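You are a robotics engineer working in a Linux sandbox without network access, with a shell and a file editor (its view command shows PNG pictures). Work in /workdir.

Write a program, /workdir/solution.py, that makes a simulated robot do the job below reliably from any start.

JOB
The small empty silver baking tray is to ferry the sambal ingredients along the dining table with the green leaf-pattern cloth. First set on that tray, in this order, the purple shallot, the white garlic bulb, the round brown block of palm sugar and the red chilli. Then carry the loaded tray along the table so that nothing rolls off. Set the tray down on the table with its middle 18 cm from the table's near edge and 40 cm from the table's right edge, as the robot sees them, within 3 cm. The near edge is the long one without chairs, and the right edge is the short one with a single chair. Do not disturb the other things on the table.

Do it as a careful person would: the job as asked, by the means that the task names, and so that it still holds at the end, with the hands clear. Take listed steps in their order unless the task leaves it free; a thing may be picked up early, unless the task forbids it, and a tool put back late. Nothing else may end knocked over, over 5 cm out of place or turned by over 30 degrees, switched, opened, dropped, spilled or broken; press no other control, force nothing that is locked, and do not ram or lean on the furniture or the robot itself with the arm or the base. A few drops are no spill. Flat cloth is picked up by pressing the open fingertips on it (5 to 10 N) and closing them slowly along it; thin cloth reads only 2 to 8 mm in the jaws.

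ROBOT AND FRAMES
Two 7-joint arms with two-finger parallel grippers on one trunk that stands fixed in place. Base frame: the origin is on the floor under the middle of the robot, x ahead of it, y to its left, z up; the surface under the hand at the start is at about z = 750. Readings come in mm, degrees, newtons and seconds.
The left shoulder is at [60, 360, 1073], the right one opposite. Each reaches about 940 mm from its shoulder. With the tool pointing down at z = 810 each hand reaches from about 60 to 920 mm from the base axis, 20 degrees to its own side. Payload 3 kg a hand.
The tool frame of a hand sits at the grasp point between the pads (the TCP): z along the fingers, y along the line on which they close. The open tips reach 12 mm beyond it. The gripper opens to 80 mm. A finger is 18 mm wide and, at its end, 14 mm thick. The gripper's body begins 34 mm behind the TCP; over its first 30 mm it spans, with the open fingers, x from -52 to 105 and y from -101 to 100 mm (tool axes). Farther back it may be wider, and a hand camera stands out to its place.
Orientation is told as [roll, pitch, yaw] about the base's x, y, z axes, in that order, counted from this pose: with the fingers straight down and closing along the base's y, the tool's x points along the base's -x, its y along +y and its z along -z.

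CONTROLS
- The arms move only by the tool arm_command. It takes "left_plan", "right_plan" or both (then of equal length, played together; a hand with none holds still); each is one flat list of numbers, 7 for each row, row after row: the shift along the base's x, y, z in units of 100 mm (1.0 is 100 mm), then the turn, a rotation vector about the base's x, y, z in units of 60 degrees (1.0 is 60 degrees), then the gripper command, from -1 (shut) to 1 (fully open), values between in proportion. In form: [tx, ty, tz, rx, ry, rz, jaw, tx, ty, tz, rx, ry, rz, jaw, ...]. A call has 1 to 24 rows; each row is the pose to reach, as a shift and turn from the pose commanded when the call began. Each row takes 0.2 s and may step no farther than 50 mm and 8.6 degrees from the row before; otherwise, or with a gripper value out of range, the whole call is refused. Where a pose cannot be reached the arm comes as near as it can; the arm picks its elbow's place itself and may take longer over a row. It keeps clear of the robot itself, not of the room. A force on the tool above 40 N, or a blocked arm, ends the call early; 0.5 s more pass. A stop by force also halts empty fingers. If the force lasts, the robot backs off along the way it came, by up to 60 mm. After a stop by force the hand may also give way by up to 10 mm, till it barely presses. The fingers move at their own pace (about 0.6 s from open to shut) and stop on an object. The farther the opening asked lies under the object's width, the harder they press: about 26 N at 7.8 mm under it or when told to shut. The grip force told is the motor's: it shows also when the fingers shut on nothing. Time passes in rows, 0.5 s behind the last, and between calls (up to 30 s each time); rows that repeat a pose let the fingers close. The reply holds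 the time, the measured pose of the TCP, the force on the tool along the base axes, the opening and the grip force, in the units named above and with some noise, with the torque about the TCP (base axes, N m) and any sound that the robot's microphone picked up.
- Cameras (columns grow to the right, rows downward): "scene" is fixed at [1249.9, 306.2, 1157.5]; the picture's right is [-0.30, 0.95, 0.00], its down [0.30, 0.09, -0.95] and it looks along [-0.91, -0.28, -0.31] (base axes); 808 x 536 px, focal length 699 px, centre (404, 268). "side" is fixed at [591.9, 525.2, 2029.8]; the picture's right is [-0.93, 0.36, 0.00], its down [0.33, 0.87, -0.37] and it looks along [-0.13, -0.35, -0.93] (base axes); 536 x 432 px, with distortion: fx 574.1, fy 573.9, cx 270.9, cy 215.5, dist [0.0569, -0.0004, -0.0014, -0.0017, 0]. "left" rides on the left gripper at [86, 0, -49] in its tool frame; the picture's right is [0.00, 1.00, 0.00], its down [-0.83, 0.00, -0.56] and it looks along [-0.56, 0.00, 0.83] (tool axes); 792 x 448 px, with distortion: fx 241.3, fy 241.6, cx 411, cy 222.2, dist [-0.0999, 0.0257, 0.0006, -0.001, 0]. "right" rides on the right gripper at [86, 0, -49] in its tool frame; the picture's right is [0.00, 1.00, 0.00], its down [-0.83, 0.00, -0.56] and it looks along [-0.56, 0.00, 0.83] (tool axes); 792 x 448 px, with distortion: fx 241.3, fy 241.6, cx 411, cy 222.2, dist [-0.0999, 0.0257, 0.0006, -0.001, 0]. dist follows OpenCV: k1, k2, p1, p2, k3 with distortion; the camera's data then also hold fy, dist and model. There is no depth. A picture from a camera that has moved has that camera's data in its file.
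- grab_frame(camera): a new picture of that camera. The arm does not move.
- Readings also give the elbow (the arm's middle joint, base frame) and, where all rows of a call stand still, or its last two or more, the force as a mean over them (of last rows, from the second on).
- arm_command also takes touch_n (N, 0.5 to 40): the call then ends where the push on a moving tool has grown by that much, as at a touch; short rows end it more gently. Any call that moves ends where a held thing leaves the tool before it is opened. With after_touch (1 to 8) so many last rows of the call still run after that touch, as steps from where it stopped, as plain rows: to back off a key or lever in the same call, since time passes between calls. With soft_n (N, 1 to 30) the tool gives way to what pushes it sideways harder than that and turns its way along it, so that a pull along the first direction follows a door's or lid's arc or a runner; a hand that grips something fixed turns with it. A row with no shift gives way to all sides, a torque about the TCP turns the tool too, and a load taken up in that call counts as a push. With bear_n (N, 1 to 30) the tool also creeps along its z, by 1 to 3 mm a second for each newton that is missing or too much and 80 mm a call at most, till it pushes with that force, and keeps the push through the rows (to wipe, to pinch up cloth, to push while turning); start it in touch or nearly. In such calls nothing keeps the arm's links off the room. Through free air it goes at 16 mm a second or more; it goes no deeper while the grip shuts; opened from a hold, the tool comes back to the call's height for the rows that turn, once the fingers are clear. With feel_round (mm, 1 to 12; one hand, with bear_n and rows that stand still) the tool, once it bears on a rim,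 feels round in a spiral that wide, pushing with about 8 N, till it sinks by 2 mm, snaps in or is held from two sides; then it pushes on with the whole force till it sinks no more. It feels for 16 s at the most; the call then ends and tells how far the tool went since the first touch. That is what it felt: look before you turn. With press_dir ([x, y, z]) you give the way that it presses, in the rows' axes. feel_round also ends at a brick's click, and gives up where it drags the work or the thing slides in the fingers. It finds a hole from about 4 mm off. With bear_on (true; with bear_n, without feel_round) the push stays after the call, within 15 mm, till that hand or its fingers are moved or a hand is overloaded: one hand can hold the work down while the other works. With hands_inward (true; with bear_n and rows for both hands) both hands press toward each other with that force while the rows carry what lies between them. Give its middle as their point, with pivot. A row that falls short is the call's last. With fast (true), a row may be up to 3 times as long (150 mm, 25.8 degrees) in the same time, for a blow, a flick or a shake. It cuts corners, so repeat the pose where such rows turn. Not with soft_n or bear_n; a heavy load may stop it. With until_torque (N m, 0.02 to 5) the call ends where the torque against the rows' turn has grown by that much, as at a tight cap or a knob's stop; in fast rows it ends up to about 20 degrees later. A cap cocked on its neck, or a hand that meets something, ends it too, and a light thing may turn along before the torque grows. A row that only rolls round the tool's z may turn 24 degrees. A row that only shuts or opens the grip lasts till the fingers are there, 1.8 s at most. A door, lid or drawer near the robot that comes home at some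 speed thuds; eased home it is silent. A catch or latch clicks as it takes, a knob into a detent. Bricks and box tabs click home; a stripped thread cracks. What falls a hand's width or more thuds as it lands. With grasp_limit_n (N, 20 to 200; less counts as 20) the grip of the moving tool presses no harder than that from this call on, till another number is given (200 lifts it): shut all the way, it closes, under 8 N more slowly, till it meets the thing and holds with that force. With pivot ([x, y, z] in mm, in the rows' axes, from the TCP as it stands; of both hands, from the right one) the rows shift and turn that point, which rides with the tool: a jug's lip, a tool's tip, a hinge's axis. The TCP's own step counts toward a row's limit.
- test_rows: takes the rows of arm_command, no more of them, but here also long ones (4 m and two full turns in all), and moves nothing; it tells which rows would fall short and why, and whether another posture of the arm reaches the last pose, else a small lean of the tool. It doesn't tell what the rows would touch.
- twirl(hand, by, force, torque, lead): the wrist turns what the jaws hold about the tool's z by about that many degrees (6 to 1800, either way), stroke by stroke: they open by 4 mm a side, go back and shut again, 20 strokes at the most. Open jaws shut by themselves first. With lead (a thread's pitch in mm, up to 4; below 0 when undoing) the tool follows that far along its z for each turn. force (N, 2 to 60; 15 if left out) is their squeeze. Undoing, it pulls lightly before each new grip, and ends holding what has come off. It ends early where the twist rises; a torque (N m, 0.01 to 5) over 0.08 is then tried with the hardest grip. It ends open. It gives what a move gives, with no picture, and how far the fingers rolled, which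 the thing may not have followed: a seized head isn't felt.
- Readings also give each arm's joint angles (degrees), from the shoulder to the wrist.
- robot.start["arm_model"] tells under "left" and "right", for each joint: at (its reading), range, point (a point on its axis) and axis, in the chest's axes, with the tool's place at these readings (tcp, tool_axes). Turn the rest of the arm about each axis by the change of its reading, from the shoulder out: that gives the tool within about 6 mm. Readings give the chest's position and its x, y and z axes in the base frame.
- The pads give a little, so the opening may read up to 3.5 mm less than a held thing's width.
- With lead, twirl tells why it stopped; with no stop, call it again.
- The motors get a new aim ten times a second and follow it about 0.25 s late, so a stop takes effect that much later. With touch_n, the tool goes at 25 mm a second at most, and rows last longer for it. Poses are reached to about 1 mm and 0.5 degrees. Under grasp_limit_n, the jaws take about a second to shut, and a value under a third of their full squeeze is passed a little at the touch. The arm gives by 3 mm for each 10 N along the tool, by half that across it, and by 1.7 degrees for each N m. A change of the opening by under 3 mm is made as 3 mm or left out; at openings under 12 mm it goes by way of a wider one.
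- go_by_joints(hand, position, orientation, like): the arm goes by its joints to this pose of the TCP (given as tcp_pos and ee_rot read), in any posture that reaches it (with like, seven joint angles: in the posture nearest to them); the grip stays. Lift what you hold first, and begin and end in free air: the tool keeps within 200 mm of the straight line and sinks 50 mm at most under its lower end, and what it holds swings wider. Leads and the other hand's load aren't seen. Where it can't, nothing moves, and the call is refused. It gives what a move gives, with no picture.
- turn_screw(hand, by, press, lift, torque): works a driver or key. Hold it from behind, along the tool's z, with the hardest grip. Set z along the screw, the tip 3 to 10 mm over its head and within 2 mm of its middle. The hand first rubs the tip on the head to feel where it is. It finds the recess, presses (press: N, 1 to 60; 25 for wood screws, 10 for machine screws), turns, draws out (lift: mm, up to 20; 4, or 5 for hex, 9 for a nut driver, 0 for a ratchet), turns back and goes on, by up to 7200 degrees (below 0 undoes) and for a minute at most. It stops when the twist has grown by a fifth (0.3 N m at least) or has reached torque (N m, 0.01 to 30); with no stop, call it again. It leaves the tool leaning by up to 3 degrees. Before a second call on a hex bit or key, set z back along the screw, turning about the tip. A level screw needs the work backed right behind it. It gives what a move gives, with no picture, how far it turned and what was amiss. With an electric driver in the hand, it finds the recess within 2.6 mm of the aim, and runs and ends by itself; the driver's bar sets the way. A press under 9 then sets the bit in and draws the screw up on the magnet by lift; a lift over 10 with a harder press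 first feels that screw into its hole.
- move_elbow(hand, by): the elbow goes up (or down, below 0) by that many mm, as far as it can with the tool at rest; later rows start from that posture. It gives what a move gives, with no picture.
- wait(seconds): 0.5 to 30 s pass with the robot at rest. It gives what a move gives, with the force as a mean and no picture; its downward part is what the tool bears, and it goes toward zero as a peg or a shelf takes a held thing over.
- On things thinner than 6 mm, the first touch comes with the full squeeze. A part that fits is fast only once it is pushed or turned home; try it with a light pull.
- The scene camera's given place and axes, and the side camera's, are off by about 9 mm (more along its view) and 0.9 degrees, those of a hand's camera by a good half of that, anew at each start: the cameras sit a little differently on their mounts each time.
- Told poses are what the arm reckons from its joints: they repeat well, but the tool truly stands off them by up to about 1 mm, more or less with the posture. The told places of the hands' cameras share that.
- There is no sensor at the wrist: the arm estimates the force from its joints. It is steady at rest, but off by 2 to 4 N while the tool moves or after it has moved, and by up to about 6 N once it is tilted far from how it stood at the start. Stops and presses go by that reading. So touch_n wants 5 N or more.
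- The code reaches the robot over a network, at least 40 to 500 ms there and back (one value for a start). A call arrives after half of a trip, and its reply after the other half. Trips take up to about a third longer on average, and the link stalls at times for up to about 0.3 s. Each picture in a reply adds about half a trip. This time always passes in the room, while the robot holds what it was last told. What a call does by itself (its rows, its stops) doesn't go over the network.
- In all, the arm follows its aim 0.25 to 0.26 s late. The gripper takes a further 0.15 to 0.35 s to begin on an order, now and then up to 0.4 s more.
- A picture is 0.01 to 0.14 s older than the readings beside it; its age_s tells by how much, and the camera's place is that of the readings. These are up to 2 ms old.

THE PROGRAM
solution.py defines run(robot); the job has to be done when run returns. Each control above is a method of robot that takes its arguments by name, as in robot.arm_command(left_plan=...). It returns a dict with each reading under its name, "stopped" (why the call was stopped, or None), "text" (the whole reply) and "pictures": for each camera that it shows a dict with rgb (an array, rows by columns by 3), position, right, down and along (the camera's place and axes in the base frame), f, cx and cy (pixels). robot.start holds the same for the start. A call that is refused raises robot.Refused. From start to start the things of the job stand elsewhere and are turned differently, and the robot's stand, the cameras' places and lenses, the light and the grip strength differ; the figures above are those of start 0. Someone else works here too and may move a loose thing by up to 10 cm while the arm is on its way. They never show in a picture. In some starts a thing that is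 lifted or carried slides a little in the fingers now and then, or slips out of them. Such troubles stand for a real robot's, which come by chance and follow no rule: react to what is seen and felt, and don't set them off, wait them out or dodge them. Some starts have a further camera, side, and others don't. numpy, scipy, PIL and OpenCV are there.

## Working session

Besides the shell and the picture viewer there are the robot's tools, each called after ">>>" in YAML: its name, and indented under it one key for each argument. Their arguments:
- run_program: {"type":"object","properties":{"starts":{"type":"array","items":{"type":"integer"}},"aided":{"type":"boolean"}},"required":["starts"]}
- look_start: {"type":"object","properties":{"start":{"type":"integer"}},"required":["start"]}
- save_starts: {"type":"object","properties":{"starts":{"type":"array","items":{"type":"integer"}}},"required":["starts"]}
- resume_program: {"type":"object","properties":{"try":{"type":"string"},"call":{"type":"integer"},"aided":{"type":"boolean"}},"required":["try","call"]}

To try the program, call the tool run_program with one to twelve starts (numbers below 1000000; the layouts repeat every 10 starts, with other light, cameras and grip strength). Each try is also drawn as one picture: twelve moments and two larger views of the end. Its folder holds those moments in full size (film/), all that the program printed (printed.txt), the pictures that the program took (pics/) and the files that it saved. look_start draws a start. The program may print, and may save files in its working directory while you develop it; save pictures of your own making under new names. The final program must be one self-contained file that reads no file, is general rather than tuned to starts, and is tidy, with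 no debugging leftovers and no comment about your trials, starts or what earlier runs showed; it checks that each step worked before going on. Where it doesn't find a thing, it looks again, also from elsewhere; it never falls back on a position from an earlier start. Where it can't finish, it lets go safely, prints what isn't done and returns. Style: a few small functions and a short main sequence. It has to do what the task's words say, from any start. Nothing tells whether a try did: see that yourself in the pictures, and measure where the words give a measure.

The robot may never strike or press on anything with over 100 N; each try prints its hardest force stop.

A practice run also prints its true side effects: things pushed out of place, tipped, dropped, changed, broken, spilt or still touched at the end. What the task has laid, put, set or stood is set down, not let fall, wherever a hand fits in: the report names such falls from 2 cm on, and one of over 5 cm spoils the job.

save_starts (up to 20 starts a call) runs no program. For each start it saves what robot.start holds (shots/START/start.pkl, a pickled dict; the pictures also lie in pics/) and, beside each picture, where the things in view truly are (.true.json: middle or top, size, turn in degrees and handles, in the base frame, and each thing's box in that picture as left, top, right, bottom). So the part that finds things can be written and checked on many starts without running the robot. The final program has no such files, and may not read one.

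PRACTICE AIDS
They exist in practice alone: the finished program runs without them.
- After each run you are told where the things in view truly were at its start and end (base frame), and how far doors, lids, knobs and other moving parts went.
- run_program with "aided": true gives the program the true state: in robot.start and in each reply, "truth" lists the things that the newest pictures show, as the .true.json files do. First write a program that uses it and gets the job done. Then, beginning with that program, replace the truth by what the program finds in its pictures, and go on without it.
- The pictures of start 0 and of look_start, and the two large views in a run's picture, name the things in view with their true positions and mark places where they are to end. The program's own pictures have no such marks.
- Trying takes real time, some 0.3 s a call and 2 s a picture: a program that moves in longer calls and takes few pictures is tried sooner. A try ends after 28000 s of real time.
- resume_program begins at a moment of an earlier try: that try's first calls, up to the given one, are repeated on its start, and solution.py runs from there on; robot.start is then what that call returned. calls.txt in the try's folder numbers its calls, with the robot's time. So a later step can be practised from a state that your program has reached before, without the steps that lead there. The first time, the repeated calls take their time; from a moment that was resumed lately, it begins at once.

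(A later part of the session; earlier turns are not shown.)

```bash
cd /workdir && ls -la . src dev runs && cat build.sh && cat src/a_head.py
```

```text
.:
total 76
drwxr-xr-x  8 agent agent  4096 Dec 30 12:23 .
drwxr-xr-x 22 root  root   4096 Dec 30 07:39 ..
-rwxr-xr-x  1 agent agent   238 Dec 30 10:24 build.sh
drwxr-xr-x  2 agent agent  4096 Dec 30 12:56 dev
drwxr-xr-x  2 agent agent  4096 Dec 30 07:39 pics
drwxr-xr-x 25 agent agent  4096 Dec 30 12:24 runs
drwxr-xr-x 22 agent agent  4096 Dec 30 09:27 shots
-rw-r--r--  1 agent agent 37769 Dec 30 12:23 solution.py
drwxr-xr-x  2 agent agent  4096 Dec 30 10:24 src
drwxr-xr-x  3 agent agent  4096 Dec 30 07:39 start0

dev:
total 2264
drwxr-xr-x 2 agent agent    4096 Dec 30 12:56 .
drwxr-xr-x 8 agent agent    4096 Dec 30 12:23 ..
-rw-r--r-- 1 agent agent     325 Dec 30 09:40 cal0.pkl
-rw-r--r-- 1 agent agent     325 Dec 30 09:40 cal1.pkl
-rw-r--r-- 1 agent agent     325 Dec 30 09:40 cal2.pkl
-rw-r--r-- 1 agent agent     325 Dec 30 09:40 cal3.pkl
-rw-r--r-- 1 agent agent     325 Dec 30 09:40 cal4.pkl
-rw-r--r-- 1 agent agent     325 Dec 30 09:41 cal5.pkl
-rw-r--r-- 1 agent agent     325 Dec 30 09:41 cal6.pkl
-rw-r--r-- 1 agent agent     325 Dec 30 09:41 cal7.pkl
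-rw-r--r-- 1 agent agent     325 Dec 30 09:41 cal8.pkl
-rw-r--r-- 1 agent agent     325 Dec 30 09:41 cal9.pkl
-rw-r--r-- 1 agent agent    2278 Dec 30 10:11 col.py
-rw-r--r-- 1 agent agent    2221 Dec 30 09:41 hm.py
-rw-r--r-- 1 agent agent    2018 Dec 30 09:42 hm2.py
-rw-r--r-- 1 agent agent    1414 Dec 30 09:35 lib0.py
-rw-r--r-- 1 agent agent  345195 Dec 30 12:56 m1.png
-rw-r--r-- 1 agent agent 1812440 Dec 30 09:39 m2.png
-rw-r--r-- 1 agent agent     551 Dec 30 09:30 mont.py
-rw-r--r-- 1 agent agent     496 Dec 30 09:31 mounts.py
-rw-r--r-- 1 agent agent    1608 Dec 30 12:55 sh.py
-rw-r--r-- 1 agent agent   34684 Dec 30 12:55 sol.py
-rw-r--r-- 1 agent agent     786 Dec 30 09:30 summ.py
-rw-r--r-- 1 agent agent    1739 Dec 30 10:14 t1.py
-rw-r--r-- 1 agent agent    1464 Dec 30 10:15 t2.py
-rw-r--r-- 1 agent agent    1597 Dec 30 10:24 t3.py
-rw-r--r-- 1 agent agent     613 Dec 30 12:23 t4.py
-rw-r--r-- 1 agent agent    1014 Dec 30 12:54 t5.py
-rw-r--r-- 1 agent agent    1547 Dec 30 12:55 t6.py
-rw-r--r-- 1 agent agent    1778 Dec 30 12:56 t7.py
-rw-r--r-- 1 agent agent    4478 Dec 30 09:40 vis.py

runs:
total 100
drwxr-xr-x 25 agent agent 4096 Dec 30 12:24 .
drwxr-xr-x  8 agent agent 4096 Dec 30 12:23 ..
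drwxr-xr-x  3 agent agent 4096 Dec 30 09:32 002_start2
drwxr-xr-x  4 agent agent 4096 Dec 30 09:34 003_start4
drwxr-xr-x  4 agent agent 4096 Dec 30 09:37 004_start0
drwxr-xr-x  4 agent agent 4096 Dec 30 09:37 004_start1
drwxr-xr-x  4 agent agent 4096 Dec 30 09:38 004_start2
drwxr-xr-x  4 agent agent 4096 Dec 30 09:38 004_start3
drwxr-xr-x  4 agent agent 4096 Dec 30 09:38 004_start4
drwxr-xr-x  4 agent agent 4096 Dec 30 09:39 004_start5
drwxr-xr-x  4 agent agent 4096 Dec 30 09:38 004_start6
drwxr-xr-x  4 agent agent 4096 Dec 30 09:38 004_start7
drwxr-xr-x  4 agent agent 4096 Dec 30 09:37 004_start8
drwxr-xr-x  4 agent agent 4096 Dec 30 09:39 004_start9
drwxr-xr-x  4 agent agent 4096 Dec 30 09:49 005_start0
drwxr-xr-x  4 agent agent 4096 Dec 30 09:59 006_start0
drwxr-xr-x  4 agent agent 4096 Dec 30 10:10 007_start0
drwxr-xr-x  4 agent agent 4096 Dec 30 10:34 008_start0
drwxr-xr-x  4 agent agent 4096 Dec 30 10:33 008_start1
drwxr-xr-x  4 agent agent 4096 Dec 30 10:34 008_start2
drwxr-xr-x  4 agent agent 4096 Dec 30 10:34 008_start7
drwxr-xr-x  4 agent agent 4096 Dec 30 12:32 009_start0
drwxr-xr-x  4 agent agent 4096 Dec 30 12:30 009_start1
drwxr-xr-x  4 agent agent 4096 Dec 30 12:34 009_start2
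drwxr-xr-x  4 agent agent 4096 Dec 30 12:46 009_start7

src:
total 52
drwxr-xr-x 2 agent agent  4096 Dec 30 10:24 .
drwxr-xr-x 8 agent agent  4096 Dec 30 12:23 ..
-rw-r--r-- 1 agent agent 16785 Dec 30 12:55 a_head.py
-rw-r--r-- 1 agent agent 17899 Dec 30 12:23 b_act.py
-rw-r--r-- 1 agent agent  3540 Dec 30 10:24 z_debug.py
#!/bin/sh
cd /workdir
if [ "$1" = debug ]; then cat src/a_head.py src/b_act.py src/z_debug.py > solution.py; else cat src/a_head.py src/b_act.py > solution.py; fi
python3 -m py_compile solution.py && wc -l solution.py; rm -rf __pycache__
"""Set the sambal ingredients on the baking tray, in order, and carry the tray to its place.

Lengths are in mm and angles in degrees, in the base frame.
A tool's pose is [x, y, z, roll, pitch, yaw]; a thing's place is [x, y, z of its foot, yaw].
"""
from collections import namedtuple
from functools import lru_cache
from itertools import combinations, product

import cv2
import numpy as np
from scipy.ndimage import maximum_filter1d
from scipy.optimize import least_squares, minimize
from scipy.spatial.transform import Rotation

HANDS = ("left", "right")
SHOULDERS = {"left": np.array([60, 360, 1073]), "right": np.array([60, -360, 1073])}
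YAW_RANGES = {"left": (-135, 60), "right": (-60, 135)}
PARKED = {"left": np.array([290, 520, 1050, 0, 0, 0]), "right": np.array([290, -520, 1050, 0, 0, 0])}
# The poses of the left and right hand from which the cameras look the table over.
OUTLOOKS = np.array([[[560, 240, 1030, 0, 25, 0], [560, -240, 1030, 0, 25, 0]],
                     [[600, 440, 1030, 0, 15, -40], [600, -20, 1030, 0, 15, -40]],
                     [[770, 400, 1030, 0, 10, 0], [720, -70, 1030, 0, 10, 20]],
                     [[770, 230, 1030, 0, 10, 0], [770, -250, 1030, 0, 10, 0]],
                     [[720, 40, 1030, 0, 10, -20], [770, -440, 1030, 0, 10, 0]],
                     [[600, 20, 1030, 0, 15, 40], [600, -460, 1030, 0, 15, 40]]], float)
NOMINAL_TOP, HOVER = 750.0, 140.0

ORDER = ("shallot", "garlic", "palm sugar", "chilli")
GOAL, GOAL_SLACK = (180, 400), 12  # from the table's near and right edges
TRAY_INSIDE, TRAY_FLOOR = np.array([96, 76]), 4
# Spots on the tray, toward its right end and its far side, that leave room for the fingers.
SPOTS = {"shallot": (-15, 48), "garlic": (-22, -44), "palm sugar": (22, 3), "chilli": (-64, 0)}
ATTEMPTS = 30


class Unfinished(Exception):
    """The job can't go on."""


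# ---------------------------------------------------------------- geometry

def ramp(value, low, high):
    return np.clip((value - low) / (high - low), 0, 1)


def turn(yaw):
    c, s = np.cos(np.radians(yaw)), np.sin(np.radians(yaw))
    return np.array([[c, -s, 0], [s, c, 0], [0, 0, 1]])


def wrap(angle, period=360):
    return (angle + period / 2) % period - period / 2


def placed(points, place):
    return np.asarray(points) @ turn(place[3]).T + place[:3]


def within(points, place):
    return (np.asarray(points) - place[:3]) @ turn(place[3])


def raised(pose, by):
    return pose + by * np.eye(len(pose))[2]


def tool_axes(pose):
    return Rotation.from_euler("xyz", pose[3:], degrees=True).as_matrix() * [-1, 1, -1]


def grid(low, high, z, cell):
    x, y = np.meshgrid(np.arange(low[0], high[0], cell), np.arange(low[1], high[1], cell), indexing="ij")
    return np.dstack([x, y, np.full(x.shape, z)])


def rings(*radius_and_middle):
    """Points on level circles, each given as (radius, x, y, z)."""
    circle = np.array([turn(a)[:, 0] for a in range(0, 360, 15)])
    return np.vstack([radius * circle + middle for radius, *middle in radius_and_middle])


def bulb(radius, height):
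    return rings(*[(radius * np.sin(a), 0, 0, height / 2 * (1 - np.cos(a))) for a in np.linspace(0.3, 2.84, 9)])


def gripper_boxes(opening):
    """Finger tips, finger shanks, body, fittings and camera as (low, high) corners in the tool's frame."""
    gap = opening / 2
    fingers = [[(-half, side * gap, -60), (half, side * (gap + thick), end)]
               for side in (-1, 1) for half, thick, end in ((9, 14, 12), (10, 20, -8), (11, 27, -17))]
    body = [[(-32, -102, -250), (32, 102, -34)], [(-52, -22, -250), (105, 22, -34)]]
    return np.sort(np.array(fingers + body, float), axis=1)


@lru_cache(None)
def underside(opening):
    """Points on the gripper's lower faces, in the tool's frame."""
    return np.array([(x, y, high[2]) for low, high in gripper_boxes(opening)
                     for x, y in product(*[np.linspace(low[i], high[i], int((high - low)[i] / 6) + 2) for i in (0, 1)])])


# ---------------------------------------------------------------- the things

# outline: points whose hull shows in a picture.  profile: its heights at so many mm inside its edge.
# colour: how well a pixel's log red/green, log blue/green and relative brightness suit it.
# period: the turn after which it looks the same (0 if round).  hold, width: where the pads take it, how thick it is there.
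# sure: the quality from which a fit is believed.
Thing = namedtuple("Thing", "outline profile colour period hold width sure")
THINGS = {
    "shallot": Thing(bulb(15.5, 31), {0: 20, 10: 32, 12: 40},
                     lambda r, b, _: ramp(r, .15, .4) * ramp(r, 1.45, 1.2) * ramp(b, -.22, -.08), 0, (0, 0, 16), 32, .42),
    "garlic": Thing(bulb(24.5, 34), {0: 22, 10: 33, 18: 36, 20: 48},
                    lambda r, b, light: ramp(r + b, -.25, -.1) * ramp(r, .35, .25) * ramp(light, .3, .9), 0, (0, 0, 19), 50, .29),
    "palm sugar": Thing(rings((30, 0, 0, 0), (29, 0, 0, 30), (27, 0, 0, 44)), {0: 45},
                        lambda r, b, _: ramp(r, .12, .35) * ramp(r, 1.15, .95) * ramp(b, -.15, -.3), 0, (0, 0, 28), 60, .35),
    "chilli": Thing(rings((7, -35, 0, 8), (7.5, -15, 0, 8), (6, 15, 0, 8), (4, 38, 0, 7), (1.2, 61, 0, 6)), {0: 16},
                    lambda r, b, _: ramp(r, .3, .9) * ramp(b, .06, -.02) * ramp(b, -.6, -.45), 360, (0, 0, 14.5), 14, .32),
    "tray": Thing(rings(*[(16, x * 84, y * 64, 22) for x, y in product((-1, 1), repeat=2)]), {4: 22, 5: TRAY_FLOOR},
                  lambda r, b, _: ramp(r + b, -.22, -.06) * ramp(abs(r - b), .4, .25), 180, (98, 0, 18), 4, .43),
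}
# On the silver tray the garlic stands out only by its warmer tint.
ON_TRAY = {"garlic": THINGS["garlic"]._replace(
    colour=lambda r, b, _: 3 * ramp(r - b, -.1, .7) * ramp(r + b, -.35, -.2) * ramp(r, .45, .35))}


@lru_cache(None)
def solid(name):
    """Points on a thing's upper side, in its own frame."""
    thing, points = THINGS[name], grid((-100, -100), (101, 101), 0.0, 2).reshape(-1, 3)
    hull = cv2.convexHull(thing.outline[:, :2].astype(np.float32))
    depth = np.array([cv2.pointPolygonTest(hull, (x, y), True) for x, y, _ in points])
    points[:, 2] = np.interp(depth, list(thing.profile), list(thing.profile.values()))
    return points[depth > -0.5]


def cloth_colour(r, b, _):
    return ramp(r + b, -.1, -.25) * ramp(r, .25, .15)


# ---------------------------------------------------------------- seeing

class View:
    """A picture of a hand's camera and the geometry to read it."""

    def __init__(self, picture, hand, pose, opening, mount, table):
        self.rgb, self.hand, self.pose, self.opening = picture["rgb"], hand, pose, opening
        self.told = np.array(picture["position"]), np.column_stack([picture[k] for k in ("right", "down", "along")])
        self.focal = np.array([picture["f"], picture.get("fy", picture["f"])])
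        self.centre = np.array([picture["cx"], picture["cy"]])
        self.dist = picture.get("dist", np.zeros(5))
        self.log = np.log(cv2.GaussianBlur(self.rgb.astype(np.float32), (0, 0), 0.7) + 6)
        self.table, self.shades = table, {}
        self.remount(mount)

    def mounted(self, mount):
        """The camera's place and axes when it sits off its told place by a shift and a turn."""
        position, axes = self.told
        return position + axes @ mount[:3], axes @ Rotation.from_rotvec(mount[3:], degrees=True).as_matrix()

    def remount(self, mount):
        self.position, self.axes = self.mounted(mount)
        self.free = np.ones(self.rgb.shape[:2], np.float32)
        for low, high in gripper_boxes(self.opening)[:-1]:
            box = np.array(list(product(*np.linspace(np.maximum(low - 4, [-99, -80, -48]), np.minimum(high + 4, 80), 4).T)))
            pixels = self.project(self.pose[:3] + box @ tool_axes(self.pose).T)
            cv2.fillConvexPoly(self.free, cv2.convexHull(pixels.astype(np.int32)), 0)

    def project(self, points):
        seen = (points - self.position) @ self.axes
        x, y = (np.clip(seen[..., i] / np.maximum(seen[..., 2], 1e-3), -4, 4) for i in (0, 1))
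        k1, k2, p1, p2, k3 = self.dist
        r = x * x + y * y
        bent = [x * k + 2 * p1 * x * y + p2 * (r + 2 * x * x), y * k + p1 * (r + 2 * y * y) + 2 * p2 * x * y]
        return (np.stack(bent, -1) * self.focal + self.centre).astype(np.float32)

    def sample(self, image, points):
        """The image's values at a 2-D array of points, and their weight: steep, unhidden sight of the table counts most."""
        pixels, sight = self.project(points), points - self.position
        steep = ramp(np.hypot(sight[..., 0], sight[..., 1]) / np.maximum(-sight[..., 2], 170), 2.0, 0.9) ** 2
        if self.table is not None:
            behind = self.position + sight * (self.table[2] - self.position[2]) / sight[..., 2:]
            steep *= within(behind, self.table)[..., :2].min(-1) > 0
        return (cv2.remap(image, pixels, None, cv2.INTER_LINEAR),
                cv2.remap(self.free, pixels, None, cv2.INTER_NEAREST) * steep.astype(np.float32))

    def shade(self, colour):
        """How well each pixel suits a colour rule, from 0 to 1."""
        if colour not in self.shades:
            r, b = self.log[..., 0] - self.log[..., 1], self.log[..., 2] - self.log[..., 1]
            light = np.exp(self.log[..., 1])
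            cloth = cloth_colour(r, b, None) * self.free > 0.5
            usual = np.percentile(light[cloth], 70) if cloth.any() else light.mean()
            self.shades[colour] = colour(r, b, light / (2.6 * usual)).astype(np.float32)
        return self.shades[colour]


def mosaic(views, colour, points):
    values, weights = np.array([view.sample(view.shade(colour), points) for view in views]).swapaxes(0, 1)
    return (values * weights).sum(0) / (weights.sum(0) + 0.02)


def cloth_features(view):
    """Features of the pattern on the table: their rough places, sight lines and descriptors."""
    points = grid((330, -750), (1000, 750), NOMINAL_TOP, 1.5)
    grey, weight = view.sample(view.log.mean(-1), points)
    keys, descriptors = cv2.SIFT_create(1500, contrastThreshold=0.02).detectAndCompute(
        (255 * ramp(grey, 2.5, 5.3)).astype(np.uint8), cv2.erode((weight > 0.4).astype(np.uint8), np.ones((15, 15))))
    spots = points[0, 0] + 1.5 * np.array([[key.pt[1], key.pt[0], 0] for key in keys]).reshape(-1, 3)
    return spots, (spots - view.position) @ view.axes, descriptors


def calibrate(views):
    """Both cameras' true mounts and the table's height, at which the cloth's pattern agrees in all views."""
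    features, pairs = [cloth_features(view) for view in views], []
    for (i, a), (j, b) in combinations([f for f in enumerate(features) if len(f[1][0]) > 1], 2):
        for best, second in cv2.BFMatcher().knnMatch(a[2], b[2], k=2):
            m, n = best.queryIdx, best.trainIdx
            if best.distance < 0.7 * second.distance and np.linalg.norm(a[0][m] - b[0][n]) < 60:
                pairs.append([[i, *a[1][m]], [j, *b[1][n]]])
    if len(pairs) < 200:
        raise Unfinished("the table's cloth isn't in sight")
    index, sight = np.array(pairs)[..., 0].astype(int), np.array(pairs)[..., 1:]

    def misfit(x):
        positions, axes = map(np.array, zip(*[v.mounted(x[:6] if v.hand == "left" else x[6:12]) for v in views]))
        rays = np.einsum("npij,npj->npi", axes[index], sight)
        spots = positions[index] + rays * ((x[12] - positions[index, 2]) / rays[..., 2])[..., None]
        return (spots[:, 0, :2] - spots[:, 1, :2]).ravel()

    x = np.r_[np.zeros(12), NOMINAL_TOP]
    for scale in (4, 1):
        x = least_squares(misfit, x, loss="cauchy", f_scale=scale).x
    return {"left": x[:6], "right": x[6:12]}, x[12]


def find_table(views, top):
    """The place of the table's near right corner: where the cloth ends most sharply."""
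    def edge(axis, yaw, across):
        steps = np.arange(*((250, 650) if axis == 0 else (-900, -350)), 1.5)
        points = np.zeros((len(steps), len(across), 3))
        points[..., axis], points[..., 1 - axis] = steps[:, None], across
        cloth = mosaic(views, cloth_colour, placed(points, [0, 0, top, yaw])).mean(1)
        rise = np.convolve(cloth, np.r_[1:7, -6:0] / 21, "valid")
        return rise.max(), steps[rise.argmax()] + 5.5 * 1.5

    (sharpness, near), yaw = max((edge(0, yaw, np.arange(-450, 450, 15)), yaw) for yaw in np.arange(-15, 15.1, 0.5))
    side_sharpness, right = edge(1, yaw, np.arange(near + 60, near + 280, 4))
    if min(sharpness, side_sharpness) < 0.2:
        raise Unfinished("the table's edges aren't in sight")
    return np.r_[turn(yaw) @ [near, right, top], yaw]


def relief(views, table):
    """Points on top of whatever stands on the table: at each spot, the height at which the views agree best."""
    ground, heights = placed(grid((15, 15), (560, 1300), 0, 4), table), np.arange(0, 150, 5)

    def stack(height):
        colours, weights = zip(*[view.sample(view.log, ground + [0, 0, height]) for view in views])
        colours, weights = np.array(colours) - casts, np.array(weights)[..., None]
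        total = weights.sum(0) + 1e-6
        return colours - (colours * weights).sum(0) / total, weights, total - (weights ** 2).sum(0) / total

    casts, costs = np.zeros((len(views), 1, 1, 3), np.float32), []
    for cast, offset, weight in zip(casts, *stack(0)[:2]):
        cast += (offset * weight).sum((0, 1)) / (weight.sum() + 1e-6)
    for height in heights:
        offsets, weights, count = stack(height)
        spread = (np.minimum(abs(offsets).mean(-1, keepdims=True), 0.3) * weights).sum(0)
        costs.append(cv2.GaussianBlur((spread + 0.03 * (height > 0)) / (count + 0.1), (0, 0), 1.8) + 0.02 * (height > 0) + 0.0002 * height)
    rise = cv2.medianBlur(heights[np.argmin(costs, 0)].astype(np.uint8), 5)
    return (ground + rise[..., None] * [0, 0, 1])[rise > 10]


def fit_quality(views, thing, place, band=1):
    """How much more the thing's colour shows just inside its outline than just outside, from -1 to 1."""
    points, across = placed(thing.outline, place), band * np.array([-4.5, -2.5, -1, 1, 2.5, 4.5])
    level, total, count = points[:, 2].mean(), 0, 0
    for view in views:
        sight = points - view.position
        flat = view.position + sight * (level - view.position[2]) / sight[:, 2:]
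        hull = flat[cv2.convexHull(flat[:, :2].astype(np.float32), returnPoints=False).ravel()]
        hull = np.vstack([hull, hull[0]])
        run = np.r_[0, np.linalg.norm(np.diff(hull, axis=0), axis=1).cumsum()]
        line = np.column_stack([np.interp(np.linspace(0, run[-1], 90, endpoint=False), run, c) for c in hull.T])
        outward = (np.roll(line, -1, 0) - np.roll(line, 1, 0)) @ turn(90)
        outward /= np.linalg.norm(outward, axis=1, keepdims=True)
        values, weights = view.sample(view.shade(thing.colour), line[:, None] + across[:, None] * outward[:, None])
        total += (values[:, :3].mean(1) - values[:, 3:].mean(1)) @ weights.min(1)
        count += weights.min(1).mean()
    return total / 90 / max(count, 0.45)


def likely_places(views, thing, ground):
    """The best few matches of the thing's plan shape on a level 2 mm grid, within the arms' range."""
    shade = mosaic(views, thing.colour, ground + [0, 0, thing.outline[:, 2].mean()])
    half, yaws, matches = int(abs(thing.outline).max() * 0.65) + 8, range(0, thing.period or 1, 6), []
    for yaw in yaws:
        shape = np.zeros((2 * half + 1, 2 * half + 1), np.uint8)
        corners = np.round((thing.outline @ turn(yaw).T)[:, 1::-1] / 2 + half).astype(np.int32)
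        cv2.fillConvexPoly(shape, cv2.convexHull(corners), 1)
        inside, around = shape - cv2.erode(shape, np.ones((21, 21))), cv2.dilate(shape, np.ones((11, 11))) - shape
        matches.append(cv2.filter2D(shade, -1, inside / inside.sum() - around / around.sum()))
    match = np.max(matches, 0) * np.any([np.linalg.norm(ground - shoulder, axis=-1) < 960 for shoulder in SHOULDERS.values()], 0)
    peaks = np.argwhere((match == cv2.dilate(match, np.ones((15, 15)))) & (match > 0.15))
    peaks = sorted(map(tuple, peaks), key=match.__getitem__)[-3:]
    return [np.r_[ground[peak], yaws[np.argmax([m[peak] for m in matches])]] for peak in peaks]


def refine(views, thing, place):
    """The best fitting place near the given one, and the quality of the fit."""
    free = np.eye(4)[[0, 1, 3] if thing.period else [0, 1]]
    for band in (2.5, 1):
        best = minimize(lambda x: -fit_quality(views, thing, place + x @ free, band), np.zeros(len(free)), method="Nelder-Mead",
                        options=dict(initial_simplex=3 * band * np.eye(len(free) + 1, len(free), -1), xatol=0.3, fatol=0.002))
        place = place + best.x @ free
    return place, -best.fun
```

```bash
cd /workdir && cat src/b_act.py && cat src/z_debug.py
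```

```text
# ---------------------------------------------------------------- moving

def steps(start, end, step):
    """How many rows it takes from one pose to another."""
    return int(np.ceil(max(np.linalg.norm((end - start)[:3]) / step, np.linalg.norm((end - start)[3:]) / 7.3, 1)))


def line(start, end, count):
    return list(np.linspace(start, end, count + 1)[1:])


class Arms:
    """The robot's two hands, with their newest readings."""

    def __init__(self, robot):
        self.robot, self.reading = robot, robot.start
        self.jaws = dict.fromkeys(HANDS, 80)
        self.mounts = dict.fromkeys(HANDS, np.zeros(6))

    def pose(self, hand):
        return np.r_[self.reading[hand + "_tcp_pos"], self.reading[hand + "_ee_rot"]]

    def opening(self, hand):
        return self.reading[hand + "_opening"]

    def holding(self, hand):
        return self.jaws[hand] == 0 and self.opening(hand) > 2

    def rows(self, hand, poses):
        start = self.pose(hand)
        turns = Rotation.from_matrix([tool_axes(pose) @ tool_axes(start).T for pose in poses]).as_rotvec(degrees=True)
        rows = np.c_[(poses - start)[:, :3] / 100, turns / 60, np.full(len(poses), self.jaws[hand] / 40 - 1)]
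        return {hand + "_plan": rows.ravel().tolist()}

    def reaches(self, hand, poses):
        return f"{hand} hand would fall short" not in self.robot.test_rows(**self.rows(hand, poses))

    def follow(self, paths, **options):
        """Play each hand's poses as rows. False if the move was stopped."""
        for first in range(0, max(map(len, paths.values())), 24):
            plans = {}
            for hand, poses in paths.items():
                plans.update(self.rows(hand, poses[first:first + 24]))
            self.reading = self.robot.arm_command(**plans, **options)
            if self.reading["stopped"]:
                return False
        return True

    def move(self, targets, step=44, **options):
        count = max(steps(self.pose(hand), pose, step) for hand, pose in targets.items())
        return self.follow({hand: line(self.pose(hand), pose, count) for hand, pose in targets.items()}, **options)

    def grip(self, hand, opening, **options):
        self.jaws[hand] = min(opening, 80)
        self.reading = self.robot.arm_command(**{hand + "_plan": [0, 0, 0, 0, 0, 0, self.jaws[hand] / 40 - 1] * 2}, **options)

    def rise(self, hand, level):
        pose = self.pose(hand)
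        if pose[2] < level - 2:
            self.move({hand: raised(pose, level - pose[2])}, step=25)

    def lower(self, hand, pose, step):
        """Go down to the pose or to a touch that shows twice. Gives the height left."""
        for force in (5, 8):
            self.move({hand: pose}, step, touch_n=force)
            if self.pose(hand)[2] - pose[2] < 2 * step + 2:
                break
        return self.pose(hand)[2] - pose[2]

    def look(self, hand):
        picture = self.robot.grab_frame(camera=hand)["pictures"][hand]
        return View(picture, hand, self.pose(hand), self.opening(hand), self.mounts[hand])


# ---------------------------------------------------------------- the scene

class Heights:
    """How high things stand, on a 2 mm grid. The heights fall off around them, so that nearness counts too."""

    def __init__(self, top, points):
        self.map = np.full((500, 1000), top, np.float32)
        np.maximum.at(self.map, self.cells(points), points[:, 2])
        for i, fall in enumerate([0] + 16 * [7]):
            near = cv2.getStructuringElement(cv2.MORPH_CROSS if i % 2 else cv2.MORPH_RECT, (3, 3))
            self.map = np.maximum(self.map, cv2.dilate(self.map, near) - fall)

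    def cells(self, points):
        return tuple(np.clip(np.round((points[:, :2] - (200, -1000)) / 2).astype(int), 0, np.array(self.map.shape) - 1).T)

    def overlap(self, pose, shape):
        """How far a tool of this shape would have to rise from the pose to be clear."""
        points = pose[:3] + shape @ tool_axes(pose).T
        return (self.map[self.cells(points)] - points[:, 2]).max()


class Scene:
    """What is known of the table and the things on it."""

    def __init__(self, arms):
        self.arms, self.table, self.clutter = arms, None, None
        self.places, self.loaded, self.held = {}, [], None

    def survey(self, shift):
        """Look the whole table over with both cameras, from outlooks shifted by so much."""
        arms, views = self.arms, []
        for hand in HANDS:
            arms.rise(hand, 960)
        for poses in OUTLOOKS + np.r_[shift, 0, 0, 0]:
            if not arms.move(dict(zip(HANDS, poses))):
                raise Unfinished("something is in the arms' way")
            views += [arms.look(hand) for hand in HANDS]
        if self.table is None:
            arms.mounts, top = calibrate(views)
            for view in views:
                view.remount(arms.mounts[view.hand])
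            self.table = find_table(views, top)
        ground = placed(grid((-20, 0), (560, 1400), 0, 2), self.table)
        found = [self.locate(name, views, ground) for name in ("tray", *ORDER) if name != self.held]
        self.clutter = relief(views, self.table)
        for name, place in self.places.items():
            hull = cv2.convexHull(placed(THINGS[name].outline, place)[:, :2].astype(np.float32))
            self.clutter = self.clutter[[cv2.pointPolygonTest(hull, (x, y), True) < -25 for x, y, _ in self.clutter]]
        return all(found)

    def search(self):
        """Survey the table, again from elsewhere until everything is found."""
        if not any(self.survey(shift) for shift in ((0, 0, 0), (-50, 30, 50), (0, -30, -40))):
            raise Unfinished("a thing can't be found")

    def in_tray(self, place):
        return "tray" in self.places and (abs(within(place[:3], self.places["tray"])[:2]) < TRAY_INSIDE).all()

    def locate(self, name, views, ground):
        """Fit a thing where it was last, or else anywhere on the ground. False if it doesn't show."""
        thing = THINGS[name]

        def fit(place):
            foot = self.table[2] + TRAY_FLOOR * (name != "tray" and self.in_tray(place))
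            return refine(views, thing, np.r_[place[:2], foot, place[3]])

        fits = [fit(self.places[name])] if name in self.places else []
        if not fits or fits[0][1] < thing.sure + 0.15:
            fits += [fit(place) for place in likely_places(views, thing, ground)]
        place, quality = max(fits, key=lambda found: found[1], default=(None, 0))
        if quality >= thing.sure:
            self.places[name] = place
        return quality >= thing.sure

    def spot(self, hand, name):
        """Look for a thing around its last place. False if it doesn't show."""
        middle, reach = self.places[name][:2], 260 if name == "tray" else 180
        return self.locate(name, [self.arms.look(hand)], grid(middle - reach, middle + reach, self.table[2], 2))

    def confirm(self, hand, name):
        """Whether a thing still stands where it was. In doubt it is looked for from higher up, then everywhere."""
        before = self.places[name]

        def stays():
            return np.linalg.norm((self.places[name] - before)[:2]) < 10

        if self.spot(hand, name) and stays():
            return True
        self.arms.rise(hand, max(self.arms.pose(hand)[2] + 70, before[2] + HOVER))
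        if self.spot(hand, name):
            return stays()
        self.search()
        return False

    def heights(self, *without):
        things = [placed(solid(name), place) for name, place in self.places.items() if name not in without]
        return Heights(self.table[2], np.vstack([self.clutter, *things]))

    def riding(self, name):
        """The things that move when this one is carried."""
        return [name] + [other for other in ORDER if name == "tray" and self.in_tray(self.places[other])]

    def goal(self):
        return placed((*GOAL, 0), self.table)

    def at_goal(self):
        return np.linalg.norm((self.places["tray"][:3] - self.goal())[:2]) < GOAL_SLACK


# ---------------------------------------------------------------- planning

# A way to hold a thing: the hand, the grasp point in the thing's frame and the tool's attitude counted from it.
Grip = namedtuple("Grip", "hand point roll pitch yaw")


def grips(name):
    x, _, z = THINGS[name].hold
    for hand, pitch in product(HANDS, (0, -8, -16, -24, 12)):
        height = z + 0.1 * abs(pitch)
        if name == "tray":  # by an end wall, rolled a little against the sag
            yield from (Grip(hand, (x * end, 0, height), 3 * end * way, pitch, 90 * way) for end, way in product((-1, 1), repeat=2))
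        else:
            yield from (Grip(hand, (x, 0, height), 0, pitch, yaw) for yaw in ((0, 180) if THINGS[name].period else (0,)))


def tool_pose(grip, place):
    return np.r_[placed(grip.point, place), grip.roll, grip.pitch, wrap(place[3] + grip.yaw)]


def laden(name, grip):
    """The underside of the gripper together with that of the thing in it."""
    pose = tool_pose(grip, np.zeros(4))
    return np.vstack([underside(THINGS[name].width + 12), (solid(name)[::3] * [1, 1, 0] - pose[:3]) @ tool_axes(pose)])


def strain(hand, pose, now):
    """The cost of a pose: an outstretched arm, a lean and a long way there. Infinite out of reach."""
    along = tool_axes(pose)[:, 2]
    arm = SHOULDERS[hand] - pose[:3] + 209 * along
    stretch = np.hypot(arm @ along, np.linalg.norm(np.cross(arm, along)) - 88)
    if stretch > 712 or not YAW_RANGES[hand][0] <= pose[5] <= YAW_RANGES[hand][1]:
        return np.inf
    way = 0.004 * np.linalg.norm((pose - now)[:2]) + 0.02 * np.linalg.norm((pose - now)[3:])
    return 0.3 * max(stretch - 690, 0) + 0.3 * abs(pose[4]) + 0.01 * abs(pose[5]) + way


def cheapest(arms, grip, choices, shape, heights):
    """The cost and place of the best of the choices, which come as (extra cost, place), the cheap ones first."""
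    best, now = (np.inf, None), arms.pose(grip.hand)
    for extra, place in choices:
        if extra >= best[0]:
            break
        pose = tool_pose(grip, place)
        cost = extra + strain(grip.hand, pose, now)
        if cost < best[0]:
            best = min(best, (cost + max(heights.overlap(pose, shape), 0), place), key=lambda choice: choice[0])
    return best


def turned(name, place):
    """A round thing's place under every yaw, another's as it is."""
    return [place] if THINGS[name].period else [np.r_[place[:3], yaw] for yaw in range(-135, 136, 15)]


def destinations(scene, name):
    """The tray goes to the goal as it is turned; the others go to their spots on it, or as near to them as they can."""
    tray = scene.places["tray"]
    if name == "tray":
        return [(0, np.r_[scene.goal(), tray[3]])]
    tray = np.r_[tray[:3], wrap(tray[3] + 90, 180) - 90]
    spots = np.mgrid[-130:131:10, -130:131:10].reshape(2, -1).T + SPOTS[name]
    choices = [(0.8 * np.linalg.norm(spot - SPOTS[name]) + 0.1 * abs(wrap(yaw - 90, 180)) * bool(THINGS[name].period),
                np.r_[placed((*spot, TRAY_FLOOR), tray), tray[3] + yaw])
               for spot in spots if (abs(spot) < TRAY_INSIDE - 12).all() for yaw in range(0, 360, 15)]
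    return sorted(choices, key=lambda choice: choice[0])


def halfway(scene, name):
    """Places on the table that both hands reach, to hand a thing over."""
    near, _, top, _ = scene.table
    return [(0, np.array([near + x, y, top, scene.places[name][3] + yaw])) for x, y in product((110, 150), range(-150, 151, 50))
            for yaw in ([0] if name == "tray" else range(0, 360, 30))]


def plan(scene, name):
    """The best grip for a thing, its place as turned for that grip, and the rule for where to set it down."""
    arms, here, there = scene.arms, scene.heights(name), scene.heights(*scene.riding(name))
    starts, fingers = [(0, place) for place in turned(name, scene.places[name])], underside(min(THINGS[name].width + 20, 80))
    picks, options, onward = {grip: cheapest(arms, grip, starts, fingers, here) for grip in grips(name)}, [], 0
    for targets in (destinations, halfway):
        choices = targets(scene, name)
        puts = {grip: cheapest(arms, grip, choices, laden(name, grip), there) for grip in picks}
        options += [(picks[grip][0] + cost + onward, grip, picks[grip][1], end, targets) for grip, (cost, end) in puts.items()]
        onward = 15 + min(cost for cost, _ in puts.values())
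    for cost, grip, start, end, targets in sorted(options, key=lambda option: option[0]):
        if cost < np.inf and arms.reaches(grip.hand, [tool_pose(grip, raised(place, height)) for place in (start, end)
                                                      for height in (HOVER, 0, 60)]):
            return grip, start, targets
    raise Unfinished(f"the {name} is out of reach")


# ---------------------------------------------------------------- handling

def travel(arms, hand, target, heights, shape, clearance, step=40):
    """Go to the target, or as far over it as the clearance asks, rising over what stands in the way."""
    start = arms.pose(hand)
    poses = np.linspace(start, target, steps(start, target, step / 2) + 1)
    poses[:, 2] += maximum_filter1d([max(heights.overlap(pose, shape) + clearance, 0) for pose in poses], 3)
    corners = [start, *poses[:-1:2], poses[-1]]
    return arms.follow({hand: [pose for a, b in zip(corners, corners[1:]) for pose in line(a, b, steps(a, b, step + 4))]})


def park(scene, *hands):
    arms = scene.arms
    for hand in hands:
        if np.linalg.norm((arms.pose(hand) - PARKED[hand])[:3]) > 20:
            arms.rise(hand, 960)
            arms.move({hand: PARKED[hand]})


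def take(scene, name):
    """Pick a thing up. Gives its grip and the rule for where it goes, or None if it has to be tried again."""
    arms, thing = scene.arms, THINGS[name]
    grip, place, targets = plan(scene, name)
    hand = grip.hand
    park(scene, *set(HANDS) - {hand})
    arms.jaws[hand] = min(thing.width + 20, 80)
    for height in (HOVER, max(thing.profile.values()) + 32):
        travel(arms, hand, raised(tool_pose(grip, place), height - grip.point[2]), scene.heights(), underside(arms.jaws[hand]), 15)
        if not scene.confirm(hand, name):
            return None
        place = np.r_[scene.places[name][:3], place[3] + wrap(scene.places[name][3] - place[3], 180) * bool(thing.period)]
    pose = tool_pose(grip, place)
    arms.move({hand: raised(pose, arms.pose(hand)[2] - pose[2])})
    dip = 6 if thing.width < 20 else 0  # a thin thing is taken with the tips just over what they feel under it
    if arms.lower(hand, raised(pose, -dip), 3) < dip + 5:
        if dip:
            arms.move({hand: raised(arms.pose(hand), 2)})
        arms.grip(hand, 0, grasp_limit_n=200 if name == "tray" else 20)
        if 0.5 * thing.width < arms.opening(hand) < thing.width + 8:
            return grip, targets
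    let_go(scene, hand)
    return None


def let_go(scene, hand):
    """Open the fingers just enough and draw the hand up."""
    arms = scene.arms
    if arms.jaws[hand] == 0:
        arms.grip(hand, arms.opening(hand) + 14)
    arms.rise(hand, scene.table[2] + HOVER + 10)
    scene.held = None


def bring(scene, name, grip, targets):
    """Carry the held thing low to its destination and set it down there. False if it slipped out on the way."""
    arms, hand, shape, riding = scene.arms, grip.hand, laden(name, grip), scene.riding(name)
    for _ in range(5):
        heights = scene.heights(*riding)
        cost, place = cheapest(arms, grip, targets(scene, name), shape, heights)
        if place is None:
            targets = halfway
            continue
        pose = tool_pose(grip, place)
        travel(arms, hand, pose, heights, shape, *((30, 16) if name == "tray" else (18, 30)))
        if not arms.holding(hand):
            return False
        if np.linalg.norm((arms.pose(hand) - pose)[:2]) < 5 and (name == "tray" or scene.confirm(hand, "tray")):
            if arms.lower(hand, raised(pose, -6), 2) < 22 or not arms.holding(hand):
                return arms.holding(hand)
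    raise Unfinished(f"the {name} can't be set down")


def follow_hand(scene, name, grip):
    """Note that a thing, with what rides on it, has come along to where the hand is."""
    pose, before = scene.arms.pose(grip.hand), scene.places[name]
    after = np.r_[pose[:2], before[2], pose[5] - grip.yaw]
    after[:2] -= (turn(after[3]) @ grip.point)[:2]
    for other in scene.riding(name):
        place = scene.places[other]
        scene.places[other] = np.r_[placed(within(place[:3], before), after), place[3] + after[3] - before[3]]


def transfer(scene, name):
    """One attempt to move a thing to where it belongs. True if it was set down and is seen to stand there."""
    taken = take(scene, name)
    if not taken:
        return False
    scene.held, (grip, targets) = name, taken
    set_down = bring(scene, name, grip, targets)
    follow_hand(scene, name, grip)
    let_go(scene, grip.hand)
    scene.confirm(grip.hand, name)
    if name != "tray":
        scene.spot(grip.hand, "tray")
    return set_down


def load_tray(scene):
    for name in ORDER:
        for _ in range(ATTEMPTS):
            if name in scene.loaded and scene.in_tray(scene.places[name]):
                break
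            if transfer(scene, name) and scene.in_tray(scene.places[name]):
                scene.loaded.append(name)
        else:
            raise Unfinished(f"the {name} doesn't stay on the tray")


def carry_tray(scene):
    for _ in range(ATTEMPTS):
        if scene.at_goal():
            return
        transfer(scene, "tray")


def run(robot):
    scene = Scene(Arms(robot))
    try:
        scene.search()
        load_tray(scene)
        carry_tray(scene)
        scene.search()
    except (Unfinished, robot.Refused) as trouble:
        print("Not done:", trouble)
    park(scene, *HANDS)


# ---- debugging
import pickle, time as _time
np.set_printoptions(suppress=True, linewidth=200, precision=1)
_NM = {'shallot': 'shallot', 'garlic': 'garlic bulb', 'palm sugar': 'palm sugar block', 'chilli': 'chilli', 'tray': 'cake tin'}
_LOG, _TRUTH, _SHOTS, _S = [], {}, [], {}
def _say(*a):
    _LOG.append(f"[{_S['arms'].reading['time_s']:.0f}] " + ' '.join(str(x) for x in a))
class _Proxy:
    def __init__(s, r): s.r = r; s.start = r.start; s.Refused = r.Refused
    def __getattr__(s, k):
        f = getattr(s.r, k)
        def g(**kw):
            out = f(**kw)
            for t in out.get('truth') or []:
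                if 'centre' in t and t['name'] in _NM.values():
                    old = _TRUTH.get(t['name'])
                    if old and np.linalg.norm(np.subtract(old['centre'], t['centre'])) > 4: _say('   TRUTH', t['name'], old['centre'], '->', t['centre'], 'tilt', t.get('tilt'))
                    _TRUTH[t['name']] = t
            if k == 'arm_command':
                h = [x for x in HANDS if x + '_plan' in kw]
                if out['stopped'] and 'as much as was asked' not in out['stopped']: _say('STOP', out['stopped'], out['text'][:900])
                elif 'sound' in out['text'].lower() or 'thud' in out['text']: _say('SOUND', [l for l in out['text'].split('\n') if 'sound' in l.lower() or 'thud' in l])
                if len(h) == 1 and _S['arms'].jaws[h[0]] == 0: _say('     .', h[0], out[h[0] + '_tcp_pos'], out[h[0] + '_ee_rot'], 'open', out[h[0] + '_opening'], 'F', out[h[0] + '_ft_force'], 'grip', out[h[0] + '_finger_force'], 'touch' if out['stopped'] else '')
            if k == 'test_rows' and 'every row' not in out['text']: _say('TEST', out['text'][:300])
            return out
        return g
_look = Arms.look
def _look2(self, hand):
    v = _look(self, hand); sc = _S['scene']
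    _SHOTS.append(dict(jpg=cv2.imencode('.png', v.rgb)[1], pic=dict(position=v.told[0], right=v.told[1][:, 0], down=v.told[1][:, 1], along=v.told[1][:, 2], f=v.focal[0], fy=v.focal[1], cx=v.centre[0], cy=v.centre[1], dist=v.dist), hand=hand, pose=v.pose, opening=v.opening, truth=dict(_TRUTH), places=dict(sc.places), held=sc.held, time=self.reading['time_s']))
    v.n = len(_SHOTS) - 1
    return v
Arms.look = _look2
_refine, _Q = refine, []
def refine(views, thing, place):
    r = _refine(views, thing, place); _Q.append(round(r[1], 2)); return r
_locate = Scene.locate
def _locate2(self, name, views, ground):
    _Q.clear(); before = self.places.get(name); ok = _locate(self, name, views, ground); t = _TRUTH.get(_NM[name]); p = self.places.get(name)
    _say('  locate', name, f'#{views[0].n}+{len(views)}', ok, p, 'q', [float(q) for q in _Q], 'err', (p[:2] - t['centre'][:2]) if t and ok else '', 'MOVED' if ok and before is not None and np.linalg.norm((p - before)[:2]) > 10 else '')
    return ok
Scene.locate = _locate2
_plan = plan
def plan(scene, name):
    t = _time.process_time(); r = _plan(scene, name); _say('PLAN', name, r[0], r[1], r[2].__name__, f'{_time.process_time() - t:.1f}s'); return r
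_init = Scene.__init__
def _init2(self, arms): _init(self, arms); _S.update(scene=self, arms=arms)
Scene.__init__ = _init2
_run = run
def run(robot):
    try:
        _run(_Proxy(robot))
    finally:
        sc = _S['scene']; _say('END table', sc.table, 'goal', sc.goal() if sc.table is not None else None)
        open('log.txt', 'w').write('\n'.join(_LOG) + '\n')
        pickle.dump(dict(shots=_SHOTS, mounts=sc.arms.mounts, table=sc.table, clutter=sc.clutter), open('shots.pkl', 'wb'))
```

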